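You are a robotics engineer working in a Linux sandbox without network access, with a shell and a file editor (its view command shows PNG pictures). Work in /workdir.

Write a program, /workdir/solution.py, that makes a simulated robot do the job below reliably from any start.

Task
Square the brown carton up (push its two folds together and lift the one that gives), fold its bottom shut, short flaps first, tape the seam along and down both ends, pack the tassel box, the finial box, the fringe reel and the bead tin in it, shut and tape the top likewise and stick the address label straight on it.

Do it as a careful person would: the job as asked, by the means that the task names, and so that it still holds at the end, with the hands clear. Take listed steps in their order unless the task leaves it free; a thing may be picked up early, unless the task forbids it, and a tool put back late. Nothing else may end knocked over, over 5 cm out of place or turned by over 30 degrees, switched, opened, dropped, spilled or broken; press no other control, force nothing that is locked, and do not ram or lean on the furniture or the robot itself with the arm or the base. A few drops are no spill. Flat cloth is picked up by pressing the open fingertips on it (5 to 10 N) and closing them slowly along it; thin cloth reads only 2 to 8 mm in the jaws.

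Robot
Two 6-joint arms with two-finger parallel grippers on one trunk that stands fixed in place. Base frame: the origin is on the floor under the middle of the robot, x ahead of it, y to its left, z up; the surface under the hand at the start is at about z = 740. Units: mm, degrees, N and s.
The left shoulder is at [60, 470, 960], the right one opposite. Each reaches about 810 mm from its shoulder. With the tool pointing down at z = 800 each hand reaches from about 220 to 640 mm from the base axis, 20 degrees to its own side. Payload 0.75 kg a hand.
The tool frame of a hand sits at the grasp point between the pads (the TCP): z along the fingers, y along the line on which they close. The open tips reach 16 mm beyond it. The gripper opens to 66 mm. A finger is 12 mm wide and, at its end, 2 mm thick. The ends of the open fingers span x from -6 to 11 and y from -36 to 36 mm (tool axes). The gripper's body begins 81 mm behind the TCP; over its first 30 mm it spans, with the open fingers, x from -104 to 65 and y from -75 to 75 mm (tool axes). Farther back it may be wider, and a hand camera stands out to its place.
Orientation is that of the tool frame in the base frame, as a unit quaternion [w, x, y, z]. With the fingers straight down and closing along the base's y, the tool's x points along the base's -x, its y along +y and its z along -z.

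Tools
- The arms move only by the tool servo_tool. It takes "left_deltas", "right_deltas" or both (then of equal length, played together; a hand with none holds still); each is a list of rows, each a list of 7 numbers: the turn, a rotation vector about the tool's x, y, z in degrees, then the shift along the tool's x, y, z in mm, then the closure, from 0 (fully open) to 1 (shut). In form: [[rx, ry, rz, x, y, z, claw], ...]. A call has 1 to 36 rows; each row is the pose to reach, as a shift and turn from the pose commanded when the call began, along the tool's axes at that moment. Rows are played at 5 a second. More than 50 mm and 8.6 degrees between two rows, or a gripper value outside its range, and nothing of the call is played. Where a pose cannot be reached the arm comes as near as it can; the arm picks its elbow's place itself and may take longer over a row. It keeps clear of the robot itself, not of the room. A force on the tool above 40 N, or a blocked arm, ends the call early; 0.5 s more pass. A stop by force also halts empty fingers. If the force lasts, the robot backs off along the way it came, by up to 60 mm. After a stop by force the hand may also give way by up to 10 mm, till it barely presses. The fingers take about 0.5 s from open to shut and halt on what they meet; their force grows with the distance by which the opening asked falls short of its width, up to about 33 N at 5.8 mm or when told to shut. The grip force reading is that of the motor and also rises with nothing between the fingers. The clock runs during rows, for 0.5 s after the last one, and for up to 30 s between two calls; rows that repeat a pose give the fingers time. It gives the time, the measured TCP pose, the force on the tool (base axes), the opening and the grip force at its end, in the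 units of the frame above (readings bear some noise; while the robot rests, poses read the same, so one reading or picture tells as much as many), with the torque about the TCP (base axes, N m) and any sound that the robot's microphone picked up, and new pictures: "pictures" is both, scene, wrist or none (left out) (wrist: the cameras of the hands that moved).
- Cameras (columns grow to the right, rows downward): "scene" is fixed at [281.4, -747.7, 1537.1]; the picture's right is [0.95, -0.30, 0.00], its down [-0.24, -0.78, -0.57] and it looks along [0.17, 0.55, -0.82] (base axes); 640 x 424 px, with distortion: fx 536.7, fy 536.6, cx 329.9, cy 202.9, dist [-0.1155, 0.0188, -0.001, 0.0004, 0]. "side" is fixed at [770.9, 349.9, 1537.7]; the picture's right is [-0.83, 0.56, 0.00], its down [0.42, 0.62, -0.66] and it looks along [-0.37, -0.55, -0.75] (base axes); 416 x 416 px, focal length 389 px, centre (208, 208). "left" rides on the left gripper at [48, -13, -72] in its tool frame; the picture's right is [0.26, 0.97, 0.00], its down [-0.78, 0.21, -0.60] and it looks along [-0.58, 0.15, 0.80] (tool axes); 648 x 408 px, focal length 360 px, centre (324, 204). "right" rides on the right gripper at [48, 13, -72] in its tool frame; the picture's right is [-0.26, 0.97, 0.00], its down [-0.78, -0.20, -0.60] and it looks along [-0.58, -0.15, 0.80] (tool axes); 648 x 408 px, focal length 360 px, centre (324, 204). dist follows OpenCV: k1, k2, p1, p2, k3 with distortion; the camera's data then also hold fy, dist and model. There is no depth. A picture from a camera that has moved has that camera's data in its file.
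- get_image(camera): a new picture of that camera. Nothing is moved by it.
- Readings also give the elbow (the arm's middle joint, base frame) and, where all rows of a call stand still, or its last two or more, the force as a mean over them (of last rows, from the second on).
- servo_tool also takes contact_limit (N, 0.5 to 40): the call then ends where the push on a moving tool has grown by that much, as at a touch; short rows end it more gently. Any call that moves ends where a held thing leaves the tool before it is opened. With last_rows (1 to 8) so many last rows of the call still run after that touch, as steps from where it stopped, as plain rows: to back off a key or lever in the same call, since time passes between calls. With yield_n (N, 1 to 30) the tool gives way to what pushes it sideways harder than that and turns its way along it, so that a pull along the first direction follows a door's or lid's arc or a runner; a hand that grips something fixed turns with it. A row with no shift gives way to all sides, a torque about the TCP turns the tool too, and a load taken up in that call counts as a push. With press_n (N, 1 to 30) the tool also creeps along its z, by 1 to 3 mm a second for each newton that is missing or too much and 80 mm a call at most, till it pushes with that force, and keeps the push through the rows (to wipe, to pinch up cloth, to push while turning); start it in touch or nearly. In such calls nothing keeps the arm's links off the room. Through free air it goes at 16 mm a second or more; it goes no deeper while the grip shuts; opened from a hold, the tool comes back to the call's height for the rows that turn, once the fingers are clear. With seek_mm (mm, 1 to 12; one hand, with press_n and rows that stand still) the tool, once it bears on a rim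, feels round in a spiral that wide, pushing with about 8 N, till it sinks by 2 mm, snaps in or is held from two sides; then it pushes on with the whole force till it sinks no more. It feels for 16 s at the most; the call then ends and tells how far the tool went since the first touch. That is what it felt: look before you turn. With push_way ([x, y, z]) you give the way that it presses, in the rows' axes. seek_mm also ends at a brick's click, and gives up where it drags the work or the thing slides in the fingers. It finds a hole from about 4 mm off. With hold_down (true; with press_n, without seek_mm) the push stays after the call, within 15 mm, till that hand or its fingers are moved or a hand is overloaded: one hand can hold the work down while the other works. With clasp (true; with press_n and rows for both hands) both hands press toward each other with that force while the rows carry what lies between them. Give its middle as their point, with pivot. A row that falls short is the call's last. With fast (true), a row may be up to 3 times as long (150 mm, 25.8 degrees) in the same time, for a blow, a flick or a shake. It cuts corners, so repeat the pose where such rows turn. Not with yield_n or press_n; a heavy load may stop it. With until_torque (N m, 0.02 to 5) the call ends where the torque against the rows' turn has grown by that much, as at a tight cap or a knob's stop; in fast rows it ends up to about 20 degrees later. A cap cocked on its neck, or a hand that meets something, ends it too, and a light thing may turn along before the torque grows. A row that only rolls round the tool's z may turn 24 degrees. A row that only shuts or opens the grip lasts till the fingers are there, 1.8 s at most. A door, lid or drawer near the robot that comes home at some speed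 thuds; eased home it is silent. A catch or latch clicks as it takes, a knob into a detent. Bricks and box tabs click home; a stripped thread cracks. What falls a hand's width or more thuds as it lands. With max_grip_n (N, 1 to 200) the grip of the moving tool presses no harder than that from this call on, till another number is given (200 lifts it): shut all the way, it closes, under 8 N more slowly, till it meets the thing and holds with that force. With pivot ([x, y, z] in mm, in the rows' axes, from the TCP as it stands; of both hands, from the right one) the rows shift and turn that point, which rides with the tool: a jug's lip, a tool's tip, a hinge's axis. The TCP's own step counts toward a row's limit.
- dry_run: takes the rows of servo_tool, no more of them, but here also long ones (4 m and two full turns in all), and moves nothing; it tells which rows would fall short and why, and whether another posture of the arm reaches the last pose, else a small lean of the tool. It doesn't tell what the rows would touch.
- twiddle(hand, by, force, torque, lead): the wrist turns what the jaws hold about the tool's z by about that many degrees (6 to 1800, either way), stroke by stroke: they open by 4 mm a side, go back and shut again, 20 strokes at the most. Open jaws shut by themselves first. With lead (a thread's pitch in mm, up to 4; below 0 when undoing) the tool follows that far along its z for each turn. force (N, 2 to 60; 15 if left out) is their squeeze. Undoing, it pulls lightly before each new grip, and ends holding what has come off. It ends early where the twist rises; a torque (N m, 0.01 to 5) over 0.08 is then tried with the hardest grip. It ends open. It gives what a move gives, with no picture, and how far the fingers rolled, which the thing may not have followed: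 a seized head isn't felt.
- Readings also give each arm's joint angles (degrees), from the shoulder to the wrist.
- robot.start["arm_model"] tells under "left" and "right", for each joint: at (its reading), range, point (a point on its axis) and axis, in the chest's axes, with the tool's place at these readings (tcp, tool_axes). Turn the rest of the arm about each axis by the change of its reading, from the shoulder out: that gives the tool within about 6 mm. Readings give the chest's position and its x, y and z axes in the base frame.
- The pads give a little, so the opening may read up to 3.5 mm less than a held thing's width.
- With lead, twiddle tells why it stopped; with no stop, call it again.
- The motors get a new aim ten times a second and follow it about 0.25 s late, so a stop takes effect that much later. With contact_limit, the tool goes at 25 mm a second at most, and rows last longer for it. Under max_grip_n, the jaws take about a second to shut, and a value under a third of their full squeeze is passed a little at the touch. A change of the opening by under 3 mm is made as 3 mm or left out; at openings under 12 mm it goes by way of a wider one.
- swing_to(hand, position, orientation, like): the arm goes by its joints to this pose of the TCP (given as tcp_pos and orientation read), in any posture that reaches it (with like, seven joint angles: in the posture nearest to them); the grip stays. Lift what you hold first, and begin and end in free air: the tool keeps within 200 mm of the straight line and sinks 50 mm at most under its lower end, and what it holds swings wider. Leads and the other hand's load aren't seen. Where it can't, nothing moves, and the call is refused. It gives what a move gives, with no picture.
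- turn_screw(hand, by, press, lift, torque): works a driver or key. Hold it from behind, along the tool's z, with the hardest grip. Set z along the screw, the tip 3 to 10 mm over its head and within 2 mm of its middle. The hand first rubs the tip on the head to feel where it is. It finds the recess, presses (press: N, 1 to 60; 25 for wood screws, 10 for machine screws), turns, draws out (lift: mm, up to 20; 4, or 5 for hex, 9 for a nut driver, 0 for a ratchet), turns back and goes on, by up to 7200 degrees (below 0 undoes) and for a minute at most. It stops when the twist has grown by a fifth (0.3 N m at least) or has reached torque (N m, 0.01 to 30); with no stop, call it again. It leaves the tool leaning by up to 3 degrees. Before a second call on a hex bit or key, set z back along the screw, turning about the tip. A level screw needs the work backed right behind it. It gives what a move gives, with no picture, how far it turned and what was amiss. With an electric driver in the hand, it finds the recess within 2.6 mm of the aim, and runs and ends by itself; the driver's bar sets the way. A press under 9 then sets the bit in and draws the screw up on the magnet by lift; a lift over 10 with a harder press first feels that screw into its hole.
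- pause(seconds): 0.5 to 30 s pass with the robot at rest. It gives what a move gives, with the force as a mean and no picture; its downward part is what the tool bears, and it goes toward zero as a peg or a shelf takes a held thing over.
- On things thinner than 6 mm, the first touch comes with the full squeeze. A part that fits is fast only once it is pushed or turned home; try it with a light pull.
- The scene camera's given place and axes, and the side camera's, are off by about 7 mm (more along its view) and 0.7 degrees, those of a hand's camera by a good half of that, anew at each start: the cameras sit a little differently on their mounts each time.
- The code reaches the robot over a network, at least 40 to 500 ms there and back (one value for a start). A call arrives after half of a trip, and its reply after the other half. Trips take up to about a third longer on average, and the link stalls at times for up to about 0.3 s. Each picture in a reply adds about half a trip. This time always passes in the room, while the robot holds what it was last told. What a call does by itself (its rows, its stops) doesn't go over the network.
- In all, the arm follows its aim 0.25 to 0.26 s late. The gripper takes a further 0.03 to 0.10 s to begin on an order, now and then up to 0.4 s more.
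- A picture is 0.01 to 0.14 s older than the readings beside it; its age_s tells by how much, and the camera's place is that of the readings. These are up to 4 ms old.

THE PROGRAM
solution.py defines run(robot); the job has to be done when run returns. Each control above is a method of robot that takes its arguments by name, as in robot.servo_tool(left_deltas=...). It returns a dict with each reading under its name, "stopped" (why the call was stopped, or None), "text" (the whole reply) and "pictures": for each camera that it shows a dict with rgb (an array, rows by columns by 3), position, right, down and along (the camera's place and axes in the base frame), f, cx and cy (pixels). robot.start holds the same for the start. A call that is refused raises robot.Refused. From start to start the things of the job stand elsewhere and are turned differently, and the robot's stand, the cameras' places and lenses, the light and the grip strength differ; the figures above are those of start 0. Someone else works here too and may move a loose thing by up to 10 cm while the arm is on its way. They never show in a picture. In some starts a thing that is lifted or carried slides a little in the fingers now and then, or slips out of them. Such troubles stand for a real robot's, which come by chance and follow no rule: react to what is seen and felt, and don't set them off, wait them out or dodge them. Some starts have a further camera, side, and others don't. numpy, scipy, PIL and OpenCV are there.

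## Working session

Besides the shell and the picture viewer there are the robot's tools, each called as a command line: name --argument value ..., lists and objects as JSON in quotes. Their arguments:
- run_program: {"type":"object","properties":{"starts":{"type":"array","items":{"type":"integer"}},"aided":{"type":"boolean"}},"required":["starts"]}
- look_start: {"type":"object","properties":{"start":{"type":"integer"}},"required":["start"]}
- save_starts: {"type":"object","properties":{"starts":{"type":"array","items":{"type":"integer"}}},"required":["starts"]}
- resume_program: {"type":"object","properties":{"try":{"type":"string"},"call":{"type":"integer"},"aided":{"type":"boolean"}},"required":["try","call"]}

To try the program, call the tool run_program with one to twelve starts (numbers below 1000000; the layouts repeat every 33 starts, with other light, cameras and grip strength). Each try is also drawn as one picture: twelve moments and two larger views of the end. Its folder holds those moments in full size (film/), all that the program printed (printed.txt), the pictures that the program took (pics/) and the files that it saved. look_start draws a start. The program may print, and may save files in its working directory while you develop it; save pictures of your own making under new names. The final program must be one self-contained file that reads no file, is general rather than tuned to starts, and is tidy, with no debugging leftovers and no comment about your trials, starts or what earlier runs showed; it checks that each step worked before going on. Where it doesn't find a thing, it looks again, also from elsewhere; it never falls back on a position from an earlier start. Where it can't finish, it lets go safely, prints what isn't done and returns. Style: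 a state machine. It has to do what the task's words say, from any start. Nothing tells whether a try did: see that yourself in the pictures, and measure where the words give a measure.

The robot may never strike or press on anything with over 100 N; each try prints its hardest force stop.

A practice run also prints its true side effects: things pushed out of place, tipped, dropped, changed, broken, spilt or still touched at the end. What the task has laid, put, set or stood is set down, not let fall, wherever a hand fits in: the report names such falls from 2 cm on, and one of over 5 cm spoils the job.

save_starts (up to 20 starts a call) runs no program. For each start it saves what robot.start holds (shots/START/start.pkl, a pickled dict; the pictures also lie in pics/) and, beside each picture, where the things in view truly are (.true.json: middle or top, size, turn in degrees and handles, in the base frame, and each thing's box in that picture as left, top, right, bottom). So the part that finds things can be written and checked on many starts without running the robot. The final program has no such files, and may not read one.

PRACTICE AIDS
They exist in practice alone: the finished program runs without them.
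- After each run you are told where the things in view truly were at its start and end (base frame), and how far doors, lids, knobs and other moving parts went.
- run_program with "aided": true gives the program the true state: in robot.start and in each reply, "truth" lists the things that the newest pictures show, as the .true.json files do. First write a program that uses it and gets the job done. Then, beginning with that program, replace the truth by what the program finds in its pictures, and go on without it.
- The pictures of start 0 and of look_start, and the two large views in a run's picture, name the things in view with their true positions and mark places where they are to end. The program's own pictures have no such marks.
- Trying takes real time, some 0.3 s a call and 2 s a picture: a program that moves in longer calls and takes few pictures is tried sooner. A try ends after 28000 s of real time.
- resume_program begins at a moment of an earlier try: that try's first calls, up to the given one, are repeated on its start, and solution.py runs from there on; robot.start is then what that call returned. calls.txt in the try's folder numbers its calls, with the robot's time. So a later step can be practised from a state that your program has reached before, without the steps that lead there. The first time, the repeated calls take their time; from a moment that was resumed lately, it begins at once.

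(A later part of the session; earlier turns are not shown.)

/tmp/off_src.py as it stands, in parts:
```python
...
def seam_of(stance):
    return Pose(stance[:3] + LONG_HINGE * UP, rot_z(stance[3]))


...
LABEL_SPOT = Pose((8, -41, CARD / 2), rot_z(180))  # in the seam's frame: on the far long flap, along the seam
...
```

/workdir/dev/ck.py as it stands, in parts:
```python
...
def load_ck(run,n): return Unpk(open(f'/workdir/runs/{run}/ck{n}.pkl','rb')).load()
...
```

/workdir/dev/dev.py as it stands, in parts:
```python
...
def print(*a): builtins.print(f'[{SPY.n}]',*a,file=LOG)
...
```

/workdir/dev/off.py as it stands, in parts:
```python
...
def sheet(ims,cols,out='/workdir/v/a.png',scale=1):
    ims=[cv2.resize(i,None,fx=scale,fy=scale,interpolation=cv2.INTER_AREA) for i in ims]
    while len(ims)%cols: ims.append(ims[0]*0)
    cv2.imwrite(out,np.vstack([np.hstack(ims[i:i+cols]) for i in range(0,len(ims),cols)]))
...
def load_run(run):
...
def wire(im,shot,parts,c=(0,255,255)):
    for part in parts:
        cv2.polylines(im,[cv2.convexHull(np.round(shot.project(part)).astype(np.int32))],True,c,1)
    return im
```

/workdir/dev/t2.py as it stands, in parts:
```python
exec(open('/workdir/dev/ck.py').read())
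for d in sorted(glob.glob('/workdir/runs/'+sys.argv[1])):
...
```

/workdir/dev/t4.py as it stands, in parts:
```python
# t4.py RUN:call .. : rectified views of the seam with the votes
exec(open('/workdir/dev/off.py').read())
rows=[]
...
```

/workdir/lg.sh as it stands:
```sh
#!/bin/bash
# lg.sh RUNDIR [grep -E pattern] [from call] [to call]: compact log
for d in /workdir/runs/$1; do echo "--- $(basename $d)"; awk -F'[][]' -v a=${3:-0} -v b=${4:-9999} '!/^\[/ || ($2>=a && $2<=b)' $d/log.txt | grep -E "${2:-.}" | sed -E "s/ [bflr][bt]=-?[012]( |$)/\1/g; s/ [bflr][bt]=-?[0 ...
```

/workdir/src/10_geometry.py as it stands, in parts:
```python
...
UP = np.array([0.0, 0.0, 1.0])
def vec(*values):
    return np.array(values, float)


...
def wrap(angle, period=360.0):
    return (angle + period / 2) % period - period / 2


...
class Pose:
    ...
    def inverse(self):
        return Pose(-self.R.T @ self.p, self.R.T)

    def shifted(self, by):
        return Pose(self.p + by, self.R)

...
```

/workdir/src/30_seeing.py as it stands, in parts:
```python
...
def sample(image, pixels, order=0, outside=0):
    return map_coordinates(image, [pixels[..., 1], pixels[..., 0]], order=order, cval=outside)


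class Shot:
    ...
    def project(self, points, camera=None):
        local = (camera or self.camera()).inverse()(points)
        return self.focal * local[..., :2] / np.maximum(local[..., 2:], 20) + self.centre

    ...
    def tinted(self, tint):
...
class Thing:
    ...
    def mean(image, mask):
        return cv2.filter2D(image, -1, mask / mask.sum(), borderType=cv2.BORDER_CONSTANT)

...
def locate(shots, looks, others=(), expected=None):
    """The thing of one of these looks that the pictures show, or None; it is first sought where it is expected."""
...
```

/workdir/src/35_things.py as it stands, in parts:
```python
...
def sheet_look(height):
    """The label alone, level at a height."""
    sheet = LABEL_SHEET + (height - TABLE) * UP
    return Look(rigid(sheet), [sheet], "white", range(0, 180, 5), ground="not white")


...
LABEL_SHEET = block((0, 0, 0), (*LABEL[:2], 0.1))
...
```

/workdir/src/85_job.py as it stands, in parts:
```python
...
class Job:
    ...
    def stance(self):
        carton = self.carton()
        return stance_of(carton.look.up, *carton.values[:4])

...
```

```bash
cd /workdir; cat src/30_seeing.py
```

```text
# ---------------------------------------------------------------- seeing
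# A thing is a set of convex parts. It is first spotted by its colour; then its outline is fitted to the pictures.

FINGERS_IN_VIEW = (((0, 78), (212, 78), (240, 115), (232, 155), (105, 408), (0, 408)),
                   ((408, 185), (425, 146), (458, 143), (648, 232), (648, 408), (428, 408)))  # open; left camera
TINTS = {"table": ((110, 205), (0.06, 0.52), 0.08), "tan": ((17, 47), (0.2, 0.6), 0.25),
         "purple": ((235, 320), (0.12, 1), 0.12), "yellow": ((45, 75), (0.15, 1), 0.2),
         "red": ((335, 14), (0.25, 1), 0.2)}  # hue, saturation, least value
ERROR_SPREAD = vec(1.5, 0.6, 0.6, 3, 1.2, 1.5, 5, 5, 3, 3, 3, 3, 0.3, 0.3, 0.3)
CELL = 2.5  # of the map of the table
MAP = np.stack(np.meshgrid(np.arange(130, 830, CELL), np.arange(-880, 520, CELL), 0.0), -1)[:, :, 0]


def covered(size, parts, margin=0):
    """The mask that convex sets of pixels cover."""
    mask = np.zeros(size, np.uint8)
    for pixels in parts:
        cv2.fillConvexPoly(mask, cv2.convexHull(np.round(np.clip(pixels, -9e3, 9e3) * 8).astype(np.int32)), 1, shift=3)
    return cv2.dilate(mask, np.ones((2 * margin + 1,) * 2, np.uint8)) > 0


def sample(image, pixels, order=0, outside=0):
    return map_coordinates(image, [pixels[..., 1], pixels[..., 0]], order=order, cval=outside)


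class Shot:
    """A picture of a hand's camera."""

    def __init__(self, arm, picture, other_balls):
        self.arm, self.joints = arm, arm.read
        axes = np.column_stack([picture[name] for name in ("right", "down", "along")])
        self.mount = arm.forward(arm.read).inverse() @ Pose(picture["position"], axes)
        self.focal, self.centre = picture["f"], vec(picture["cx"], picture["cy"]) - 0.5
        self.rgb = cv2.GaussianBlur(np.float32(picture["rgb"]) / 255, (0, 0), 0.7)
        self.hsv = cv2.cvtColor(self.rgb, cv2.COLOR_RGB2HSV)
        self.size = self.rgb.shape[:2]
        fingers = covered(self.size, [vec(*corners) for corners in FINGERS_IN_VIEW])[:, ::-arm.side]
        self.free = ~fingers & ~self.cover([block(middle, [1.8 * radius] * 3) for middle, radius in zip(*other_balls)], 6)

    def camera(self):
        errors = self.arm.errors
        return self.arm.true_pose(self.joints) @ Pose(self.mount.p + errors[9:12], turn(errors[12:]) @ self.mount.R)

    def depth(self, points):
        return self.camera().inverse()(points)[..., 2]

    def project(self, points, camera=None):
        local = (camera or self.camera()).inverse()(points)
        return self.focal * local[..., :2] / np.maximum(local[..., 2:], 20) + self.centre

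    def cover(self, parts, margin=0):
        camera = self.camera()
        ahead = [part for part in parts if camera.inverse()(part)[:, 2].max() > 30]
        return covered(self.size, [self.project(part, camera) for part in ahead], margin)

    def shows(self, point):
        return self.depth(point) > 30 and sample(self.free, self.project(block(point, (90, 90, 0)))).all()

    def colours(self, pixels):
        return np.stack([sample(self.rgb[..., channel], pixels, 1) for channel in range(3)], -1)

    def tinted(self, tint):
        hue, saturation, value = np.moveaxis(self.hsv, 2, 0)
        if tint == "white":
            table = np.median(np.append(value[self.tinted("table")], 0.6))
            return (value > 0.45 + 0.55 * table) & (saturation < 0.25)
        if tint == "not white":
            return ~self.tinted("white")
        if tint == "pale":  # glare bleaches yellow
            return self.tinted("white") | self.tinted("yellow")
        (low, high), (weakest, strongest), darkest = TINTS[tint]
        return ((hue - low) % 360 <= (high - low) % 360) & (saturation >= weakest) & (saturation <= strongest) & (value >= darkest)

    def beside(self, things):
        """Where the picture is free of the robot and of these things."""
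        return self.free & ~self.cover([part for thing in things for part in thing.parts()], 3)


class Look:
    """How a kind of thing shows.

    Its shape gives convex parts for x, y, yaw and `more` values, each a usual value and its spread; the last `loose`
    parts are too rough to be fitted. It is spotted by marks of a tint on a ground, at one of its yaws.
    `up` tells which side of it is up.
    """

    def __init__(self, shape, marks, tint, yaws, more=(), ground="table", loose=0, up=None):
        self.shape, self.marks, self.tint, self.yaws = shape, marks, tint, yaws
        self.more, self.ground, self.loose, self.up = np.reshape(more, (-1, 2)), ground, loose, up


class Thing:
    """A thing of some look at some place."""

    def __init__(self, look, x, y, yaw):
        self.look = look
        self.guess = vec(x, y, yaw, *look.more[:, 0])
        self.spread = vec(100, 100, 30 if len(look.yaws) > 1 else 0.01, *look.more[:, 1])
        self.values = self.guess.copy()

    def parts(self):
        return self.look.shape(*self.values)

    @property
    def place(self):
        return on_table(*self.values[:3])


def on_table(x, y, yaw):
    return Pose((x, y, TABLE), rot_z(yaw))


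def rigid(*parts):
    """The shape of a thing whose parts are given round the middle of its foot."""
    return lambda x, y, yaw: [on_table(x, y, yaw)(part) for part in parts]


def tint_maps(shots, height, tints, others):
    """For the cells of the map at a height: whether any picture shows them, and the share in which they have each tint."""
    counts, *votes = np.zeros((1 + len(tints), *MAP.shape[:2]), np.float32)
    for shot in shots:
        pixels = shot.project(MAP + height * UP)
        seen = sample(shot.beside(others), pixels) & (shot.depth(MAP + height * UP) > 30)
        counts += seen
        for tint, vote in zip(tints, votes):
            vote += seen & sample(shot.tinted(tint), pixels)
    return [np.minimum(counts, 1), *(vote / np.maximum(counts, 1) for vote in votes)]


def spot(shots, look, others=(), count=3):
    """The things of a look where its marks fit the pictures best, each with a score of up to 1."""
    def mean(image, mask):
        return cv2.filter2D(image, -1, mask / mask.sum(), borderType=cv2.BORDER_CONSTANT)

    height = TABLE + np.mean([mark[:, 2].max() for mark in look.marks])
    seen, own, ground = tint_maps(shots, height, (look.tint, look.ground), others)
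    half = int(max(np.linalg.norm(mark[:, :2], axis=1).max() for mark in look.marks) / CELL) + 9
    scores = []
    for yaw in look.yaws:
        outline = [(mark @ rot_z(yaw).T)[:, :2] / CELL + half for mark in look.marks]
        inside, near, far = (covered((2 * half + 1,) * 2, outline, margin) for margin in (0, 2, 7))
        scores.append(mean(own, inside) * mean(ground - own, far & ~near) / np.maximum(mean(seen, far & ~near), 0.5))
    best, found = np.max(scores, axis=0), []
    for _ in range(count):
        _, score, _, (column, row) = cv2.minMaxLoc(best)
        yaw = look.yaws[np.argmax([image[row, column] for image in scores])]
        found.append((score, Thing(look, *MAP[row, column, :2], yaw)))
        cv2.circle(best, (column, row), 14, 0, -1)
    return found


class Sighting:
    """Where a picture shows the outline of a thing, sought within a reach in pixels of where it should be."""

    def __init__(self, shot, thing, reach, others=()):
        self.shot, self.thing = shot, thing
        parts = thing.parts()
        corners = np.vstack(parts)
        pixels, depths = shot.project(corners), shot.depth(corners)
        self.slack = max(2, 1.5 * shot.focal / max(depths.mean(), 100))  # the pixels by which a good fit may miss
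        ends, shares, first = [np.zeros((0, 2), int)], [np.zeros(0)], 0
        for part in parts[:len(parts) - thing.look.loose]:
            hull = first + cv2.convexHull(np.float32(pixels[first:first + len(part)]), returnPoints=False).ravel()
            first += len(part)
            for a, b in zip(hull, np.roll(hull, -1)):
                length = np.linalg.norm(pixels[b] - pixels[a])
                if min(depths[[a, b]]) > 50 and length > 3:
                    count = max(int(length / 8), 1)
                    ends.append(np.tile((a, b), (count, 1)))
                    shares.append((np.arange(count) + 0.5) / count)
        self.ends, self.shares = np.vstack(ends), np.concatenate(shares)
        along = pixels[self.ends[:, 1]] - pixels[self.ends[:, 0]]
        self.normals = along[:, ::-1] * (1, -1) / np.linalg.norm(along, axis=1, keepdims=True)
        self.found = shot.project(self.points(corners))
        free, own = shot.beside(others), shot.cover(parts[:1] if thing.look.tint == "white" else parts)
        self.keep(np.all([sample(free & ~own, self.found + step * self.normals) for step in (2.5, 5)], axis=0))
        self.search(reach, free)

    def keep(self, which):
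        self.ends, self.shares, self.normals, self.found = (
            field[which] for field in (self.ends, self.shares, self.normals, self.found))

    def search(self, reach, free):
        """Moves each point to the nearest step from the thing to its ground, and there to the colour between them.

        A point at an edge before some other background neither counts for the thing nor against it.
        """
        shot = self.shot
        ground = shot.tinted("not white" if self.thing.look.tint == "white" else self.thing.look.ground)
        steps = np.arange(-reach - 3, reach + 4)
        lines = self.found[:, None] + (steps[:, None] + 0.5) * self.normals[:, None]
        outside, inside = (sliding_window_view(sample(mask & free, lines), 7, axis=1) for mask in (ground, ~ground))
        edges = inside[..., :3].all(2) & outside[..., 3:].all(2)
        nearest = np.argmin(np.abs(steps[3:-3]) + 1e3 * ~edges, axis=1)
        within, beyond = (shot.colours(self.found + step * self.normals) for step in (-3, 3))
        plain = np.linalg.norm(within - beyond, axis=1) < 0.12 * np.linalg.norm(within, axis=1)
        self.sought = np.sum(edges.any(1) | plain | outside[:, reach].any(1))
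        self.found = self.found + steps[3:-3][nearest, None] * self.normals
        self.keep(edges.any(1))
        fine = np.arange(-3, 3.1, 0.5)
        for _ in range(2):
            lines = self.found[:, None] + fine[:, None] * self.normals[:, None]
            colours = shot.colours(lines)
            step = colours[:, 0] - colours[:, -1]
            share = ((colours - colours[:, -1:]) * step[:, None]).sum(2) / ((step ** 2).sum(1, keepdims=True) + 1e-6)
            self.found = self.found + (np.clip(share, 0, 1).sum(1, keepdims=True) - len(fine) / 2) / 2 * self.normals

    def points(self, corners):
        shares = self.shares[:, None]
        return (1 - shares) * corners[self.ends[:, 0]] + shares * corners[self.ends[:, 1]]

    def misses(self, camera=None, corners=None):
        """By how many pixels the thing's outline lies outside what the picture shows."""
        points = self.points(np.vstack(self.thing.parts()) if corners is None else corners)
        return ((self.shot.project(points, camera) - self.found) * self.normals).sum(1)


def nudged(values, compute):
    """What is computed with each of the values made a hundredth greater in turn."""
    results = []
    for i in range(len(values)):
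        values[i] += 0.01
        results.append(compute())
        values[i] -= 0.01
    return results


def adjust(sightings, scale, arms=()):
    """Moves the things, and the errors of these arms, till the outlines fit; misses beyond the scale count little."""
    sightings = [sighting for sighting in sightings if len(sighting.found)]
    unknowns = {arm: (arm.errors, np.zeros(len(ERROR_SPREAD)), ERROR_SPREAD) for arm in arms}
    unknowns.update({s.thing: (s.thing.values, s.thing.guess, s.thing.spread) for s in sightings})
    if not sightings:
        return
    bounds = np.cumsum([0, *(len(values) for values, _, _ in unknowns.values())])
    columns = {owner: np.arange(low, high) for owner, low, high in zip(unknowns, bounds, bounds[1:])}
    for _ in range(3):
        values, guess, spread = (np.concatenate(field) for field in zip(*unknowns.values()))
        matrix, slope = np.diag(spread ** -2.0), (values - guess) / spread ** 2
        shapes = {thing: [np.vstack(parts) for parts in (thing.parts(), *nudged(thing.values, thing.parts))]
                  for thing in {s.thing for s in sightings}}
        cameras = {shot: [shot.camera(), *(nudged(shot.arm.errors, shot.camera) if shot.arm in arms else ())]
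                   for shot in {s.shot for s in sightings}}
        for s in sightings:
            (camera, *other_cameras), (corners, *other_corners) = cameras[s.shot], shapes[s.thing]
            misses = s.misses(camera, corners)
            changes = 100 * (np.array([*(s.misses(camera, other) for other in other_corners),
                                       *(s.misses(other, corners) for other in other_cameras)]) - misses)
            which = np.r_[columns[s.thing], columns.get(s.shot.arm, np.zeros(0, int))]
            weighted = changes / (1 + (misses / scale) ** 2) / max(scale, 1.5) ** 2
            matrix[np.ix_(which, which)] += weighted @ changes.T
            slope[which] += weighted @ misses
        step = np.linalg.solve(matrix, slope)
        for owner, (values, _, _) in unknowns.items():
            values -= step[columns[owner]]


def fit(shots, things, reaches=(24, 12, 6, 4), arms=(), others=()):
    """Fits things to pictures, coarse to fine; gives the last sightings."""
    for reach in reaches:
        sightings = [Sighting(shot, thing, reach, [other for other in (*things, *others) if other is not thing])
                     for shot in shots for thing in things]
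        adjust(sightings, reach / 4, arms)
    return sightings


def agreement(sightings):
    """The number of outline points that lie where the pictures show an edge, and their share."""
    near = sum(int((np.abs(sighting.misses()) < sighting.slack).sum()) for sighting in sightings)
    return near, near / max(sum(sighting.sought for sighting in sightings), 1)


def locate(shots, looks, others=(), expected=None):
    """The thing of one of these looks that the pictures show, or None; it is first sought where it is expected."""
    def worth(thing):
        near, share = agreement(fit(shots, [thing], (30, 15, 8, 4), others=others))
        return share * min(near / 20, 1)

    hoped = [] if expected is None else [Thing(look, *expected) for look in looks]
    rated = [(worth(thing), thing) for thing in hoped]
    if not any(fitting > 0.6 for fitting, _ in rated):
        spotted = [(worth(thing), score, thing) for look in looks for score, thing in spot(shots, look, others) if score > 0.12]
        rated = [(fitting * score, thing) for fitting, score, thing in spotted if fitting > 0.55]
    return max(rated, key=lambda pair: pair[0], default=(0, None))[1]


def view(arm, eye, target, roll=0.0):
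    """The hand's pose that has its camera at the eye, with the target between and above the fingertips."""
    along, right = unit((-0.58, -0.15 * arm.side, 0.8)), unit((-0.26 * arm.side, 0.97, 0))
    mount = Pose((48, 13 * arm.side, -72), axes_zy(along, np.cross(along, right)))
    sight = vec(*target) - vec(*eye)
    outward = heading(azimuth(vec(*target) - arm.shoulder) + roll)
    return Pose(eye, axes_zy(sight, outward + UP)) @ Pose((0, 0, 0), rot_x(-10)) @ mount.inverse()
```

```bash
cd /workdir; cat dev/off.py dev/ck.py dev/ed.py; ./lg.sh '068_*' 'extra shot|label is|== label|== check_label' | head -50
```

```text
# offline: loads the sources
import glob,pickle,json,sys,time
_src=''.join(open(f).read()+'\n' for f in sorted(glob.glob('/workdir/src/[1-8]*.py')))
open('/tmp/off_src.py','w').write(_src); exec(compile(_src,'/tmp/off_src.py','exec'))
np.set_printoptions(precision=1,suppress=True,linewidth=220)
def overlay(shot,sightings,scale=1):
    im=np.ascontiguousarray((shot.rgb[:,:,::-1]*255).astype(np.uint8)); im[~shot.free]//=2
    im=cv2.resize(im,None,fx=scale,fy=scale,interpolation=cv2.INTER_CUBIC)
    for s in sightings:
        if s.shot is not shot or not len(s.found): continue
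        P=shot.project(s.points(np.vstack(s.thing.parts())))
        for p,q,m in zip(P,s.found,s.misses()):
            a,b=[tuple(np.round(((x+.5)*scale-.5)*4).astype(int).tolist()) for x in(p,q)]
            cv2.line(im,a,b,(0,0,255),1,shift=2); cv2.circle(im,a,4,(0,255,0) if abs(m)<2 else (0,0,255),-1,shift=2)
    return im
def sheet(ims,cols,out='/workdir/v/a.png',scale=1):
    ims=[cv2.resize(i,None,fx=scale,fy=scale,interpolation=cv2.INTER_AREA) for i in ims]
    while len(ims)%cols: ims.append(ims[0]*0)
    cv2.imwrite(out,np.vstack([np.hstack(ims[i:i+cols]) for i in range(0,len(ims),cols)]))
NOBALLS=(np.zeros((0,3)),np.zeros(0))
def survey(s,run=54):
    out,T=pickle.load(open(f'/workdir/runs/{run:03d}_start{s}/survey.pkl','rb')); arms={h:Arm(h) for h in HANDS}; shots=[]
    for h,q,p,oq,_ in out:
        a=arms[h]; a.read=q; o=arms[HANDS[h=='left']]; shots.append(Shot(a,p,o.balls(oq)))
    return arms,shots,T
STARTS=(18,1,4,6,7,9,20,21)
def calibrated(s):
    arms,shots,T=survey(s); E,V=pickle.load(open('/tmp/cal54.pkl','rb'))[s]
    for h in HANDS: arms[h].errors=E[h].copy()
    return arms,shots,T,V
TN={'label':'address label','carton':'brown carton','tape gun':'red tape gun',**{g:g for g in GOODS}}
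def report(th,T):
    o=[]
    for n,t in th.items():
        if TN[n] not in T: continue
        u=T[TN[n]]; dy=wrap(t.values[2]-u['yaw']-{'carton':180,'label':90}.get(n,0),180 if 'box' in n else 360) if t.spread[2]>1 else 0
        o.append(f'{n[:4]} {t.values[0]-u["centre"][0]:.0f} {t.values[1]-u["centre"][1]:.0f} {dy:.1f}')
    return ' | '.join(o)
from PIL import Image
def look_of(k): return LOOKS[k[1]] if k[0]=='LOOKS' else globals()[k[0]](*k[1:])
def records(run):
    out=[]
    with open(f'/workdir/runs/{run}/moves.pkl','rb') as f:
        while True:
            try: out.append(pickle.load(f))
            except EOFError: return out
def load_run(run):
    "shots by call number, and the 'see' records"
    R=records(run); shots={}
    J={tuple(json.load(open(f))['position']):f for f in sorted(glob.glob(f'/workdir/runs/{run}/pics/*.json')) if f.endswith(('left.json','right.json')) and 'true' not in f}
    K=np.array(list(J)); F=list(J.values())
    class Lazy(dict):
        def __missing__(s,n):
            _,_,h,q,e,p,balls,T=next(r for r in R if r[0]=='shot' and r[1]==n)
            a=Arm(h); a.read=q; a.errors=e.copy(); f=F[np.argmin(np.abs(K-p['position']).sum(1))]
            sh=Shot(a,dict(p,rgb=np.array(Image.open(f[:-4]+'png').convert('RGB'))),balls); sh.truth=T; sh.file=f[:-4]+'png'; s[n]=sh; return sh
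    return Lazy(),[r for r in R if r[0]=='see']
def others_of(see):
    o=[]
    for k,v in see[6].values():
        t=Thing(look_of(k),*v[:3]); t.values=v.copy(); o.append(t)
    return o
def wire(im,shot,parts,c=(0,255,255)):
    for part in parts:
        cv2.polylines(im,[cv2.convexHull(np.round(shot.project(part)).astype(np.int32))],True,c,1)
    return im
# loads sources + dev wrapper; load_ck(run,n) -> job,name,n,truth,when
import glob,os,sys
os.chdir('/tmp')
exec(''.join(open(f).read()+'\n' for f in sorted(glob.glob('/workdir/src/[1-8]*.py'))+['/workdir/dev/dev.py']))
os.chdir('/workdir'); print=builtins.print; SPY=None
def load_ck(run,n): return Unpk(open(f'/workdir/runs/{run}/ck{n}.pkl','rb')).load()
def cks(run): return [(int(l.split()[0]),l.split()[2]) for l in open(f'/workdir/runs/{run}/ck.txt')]
def sub(f,*pairs):
    p=f if f.startswith(('dev/','dry')) else f'src/{f}.py'; s=open(p).read()
    for a,b in zip(pairs[::2],pairs[1::2]):
        assert s.count(a)>=1,(f,a)
        s=s.replace(a,b)
    open(p,'w').write(s)
def block(f,first,after,new):
    p=f if f.startswith(('dev/','dry')) else f'src/{f}.py'; s=open(p).read(); a=s.index(first); b=s.index(after,a+1) if after else len(s)
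    open(p,'w').write(s[:a]+new+s[b:])
--- 068_start0
412 == label top t=940
426 extra shot after take_label
435 == check_label top t=986
440 The label is on 0 degrees askew.
--- 068_start11
424 == label top t=933
437 == label top t=953
450 extra shot after take_label
459 == check_label top t=1005
462 The label is on 0 degrees askew.
--- 068_start18
314 == label top t=712
326 extra shot after take_label
335 == check_label top t=753
338 The label is on 0 degrees askew.
--- 068_start19
446 == label top t=962
460 extra shot after take_label
469 == check_label top t=1005
474 The label is on 1 degrees askew.
--- 068_start2
499 == label top t=1171
513 extra shot after take_label
522 == check_label top t=1215
527 The label is on 0 degrees askew.
--- 068_start20
419 == label top t=1092
433 extra shot after take_label
442 == check_label top t=1144
447 The label is on 1 degrees askew.
--- 068_start21
--- 068_start3
441 == label top t=1110
455 extra shot after take_label
464 == check_label top t=1160
469 The label is on 1 degrees askew.
--- 068_start5
339 == label top t=832
353 extra shot after take_label
362 == check_label top t=882
367 The label is on 0 degrees askew.
--- 068_start9
397 == label top t=884
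410 == label top t=905
424 extra shot after take_label
433 == check_label top t=952
438 The label is on 0 degrees askew.
```

```bash
cd /workdir; cat > dev/l1.py <<'EOF'
exec(open('/workdir/dev/ck.py').read())
_o=open('/workdir/dev/off.py').read(); exec(_o[_o.index('def overlay'):_o.index('NOBALLS')]); exec(_o[_o.index('from PIL'):].replace('def look_of','def _x')); import json
ims=[]
for s,n,c in ((0,426,435),(11,450,459),(18,326,335),(19,460,469),(2,513,522),(20,433,442),(3,455,464),(5,353,362),(9,424,433)):
    run=f'068_start{s}'; shots,sees=load_run(run); job,*_=load_ck(run,c)
    job.doubts=[]; spot_=seam_of(job.stance())@LABEL_SPOT; sh=shots[n-1]
    place=spot_.shifted(90*UP)
    w=sample(sh.tinted('white'),sh.project(place(np.array(list(product(range(-20,41,10),range(-24,25,12),[0])))))).mean()
    out=[]
    for dz in (0,-5,-10):
        t=locate([sh],[sheet_look(place.p[2]+dz)],(),(*place.p[:2],place.yaw))
        out.append(None if t is None else np.r_[place.inverse()(vec(*t.values[:2],0))[:2],wrap(t.values[2]-place.yaw,180)])
    print(s,'white',round(w,2),out)
    im=wire(np.ascontiguousarray((sh.rgb[:,:,::-1]*255).astype(np.uint8)),sh,[place(LABEL_SHEET)],(0,0,255)); ims.append(im)
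sheet(ims,3,scale=0.7)
EOF
python3 dev/l1.py
```

```text
0 white 0.74 [None, None, None]
11 white 0.74 [None, None, None]
18 white 0.66 [None, None, None]
19 white 0.74 [None, None, None]
2 white 0.74 [None, None, None]
20 white 0.66 [None, None, None]
3 white 0.83 [None, None, None]
5 white 0.71 [None, None, None]
9 white 0.8 [None, None, None]
```

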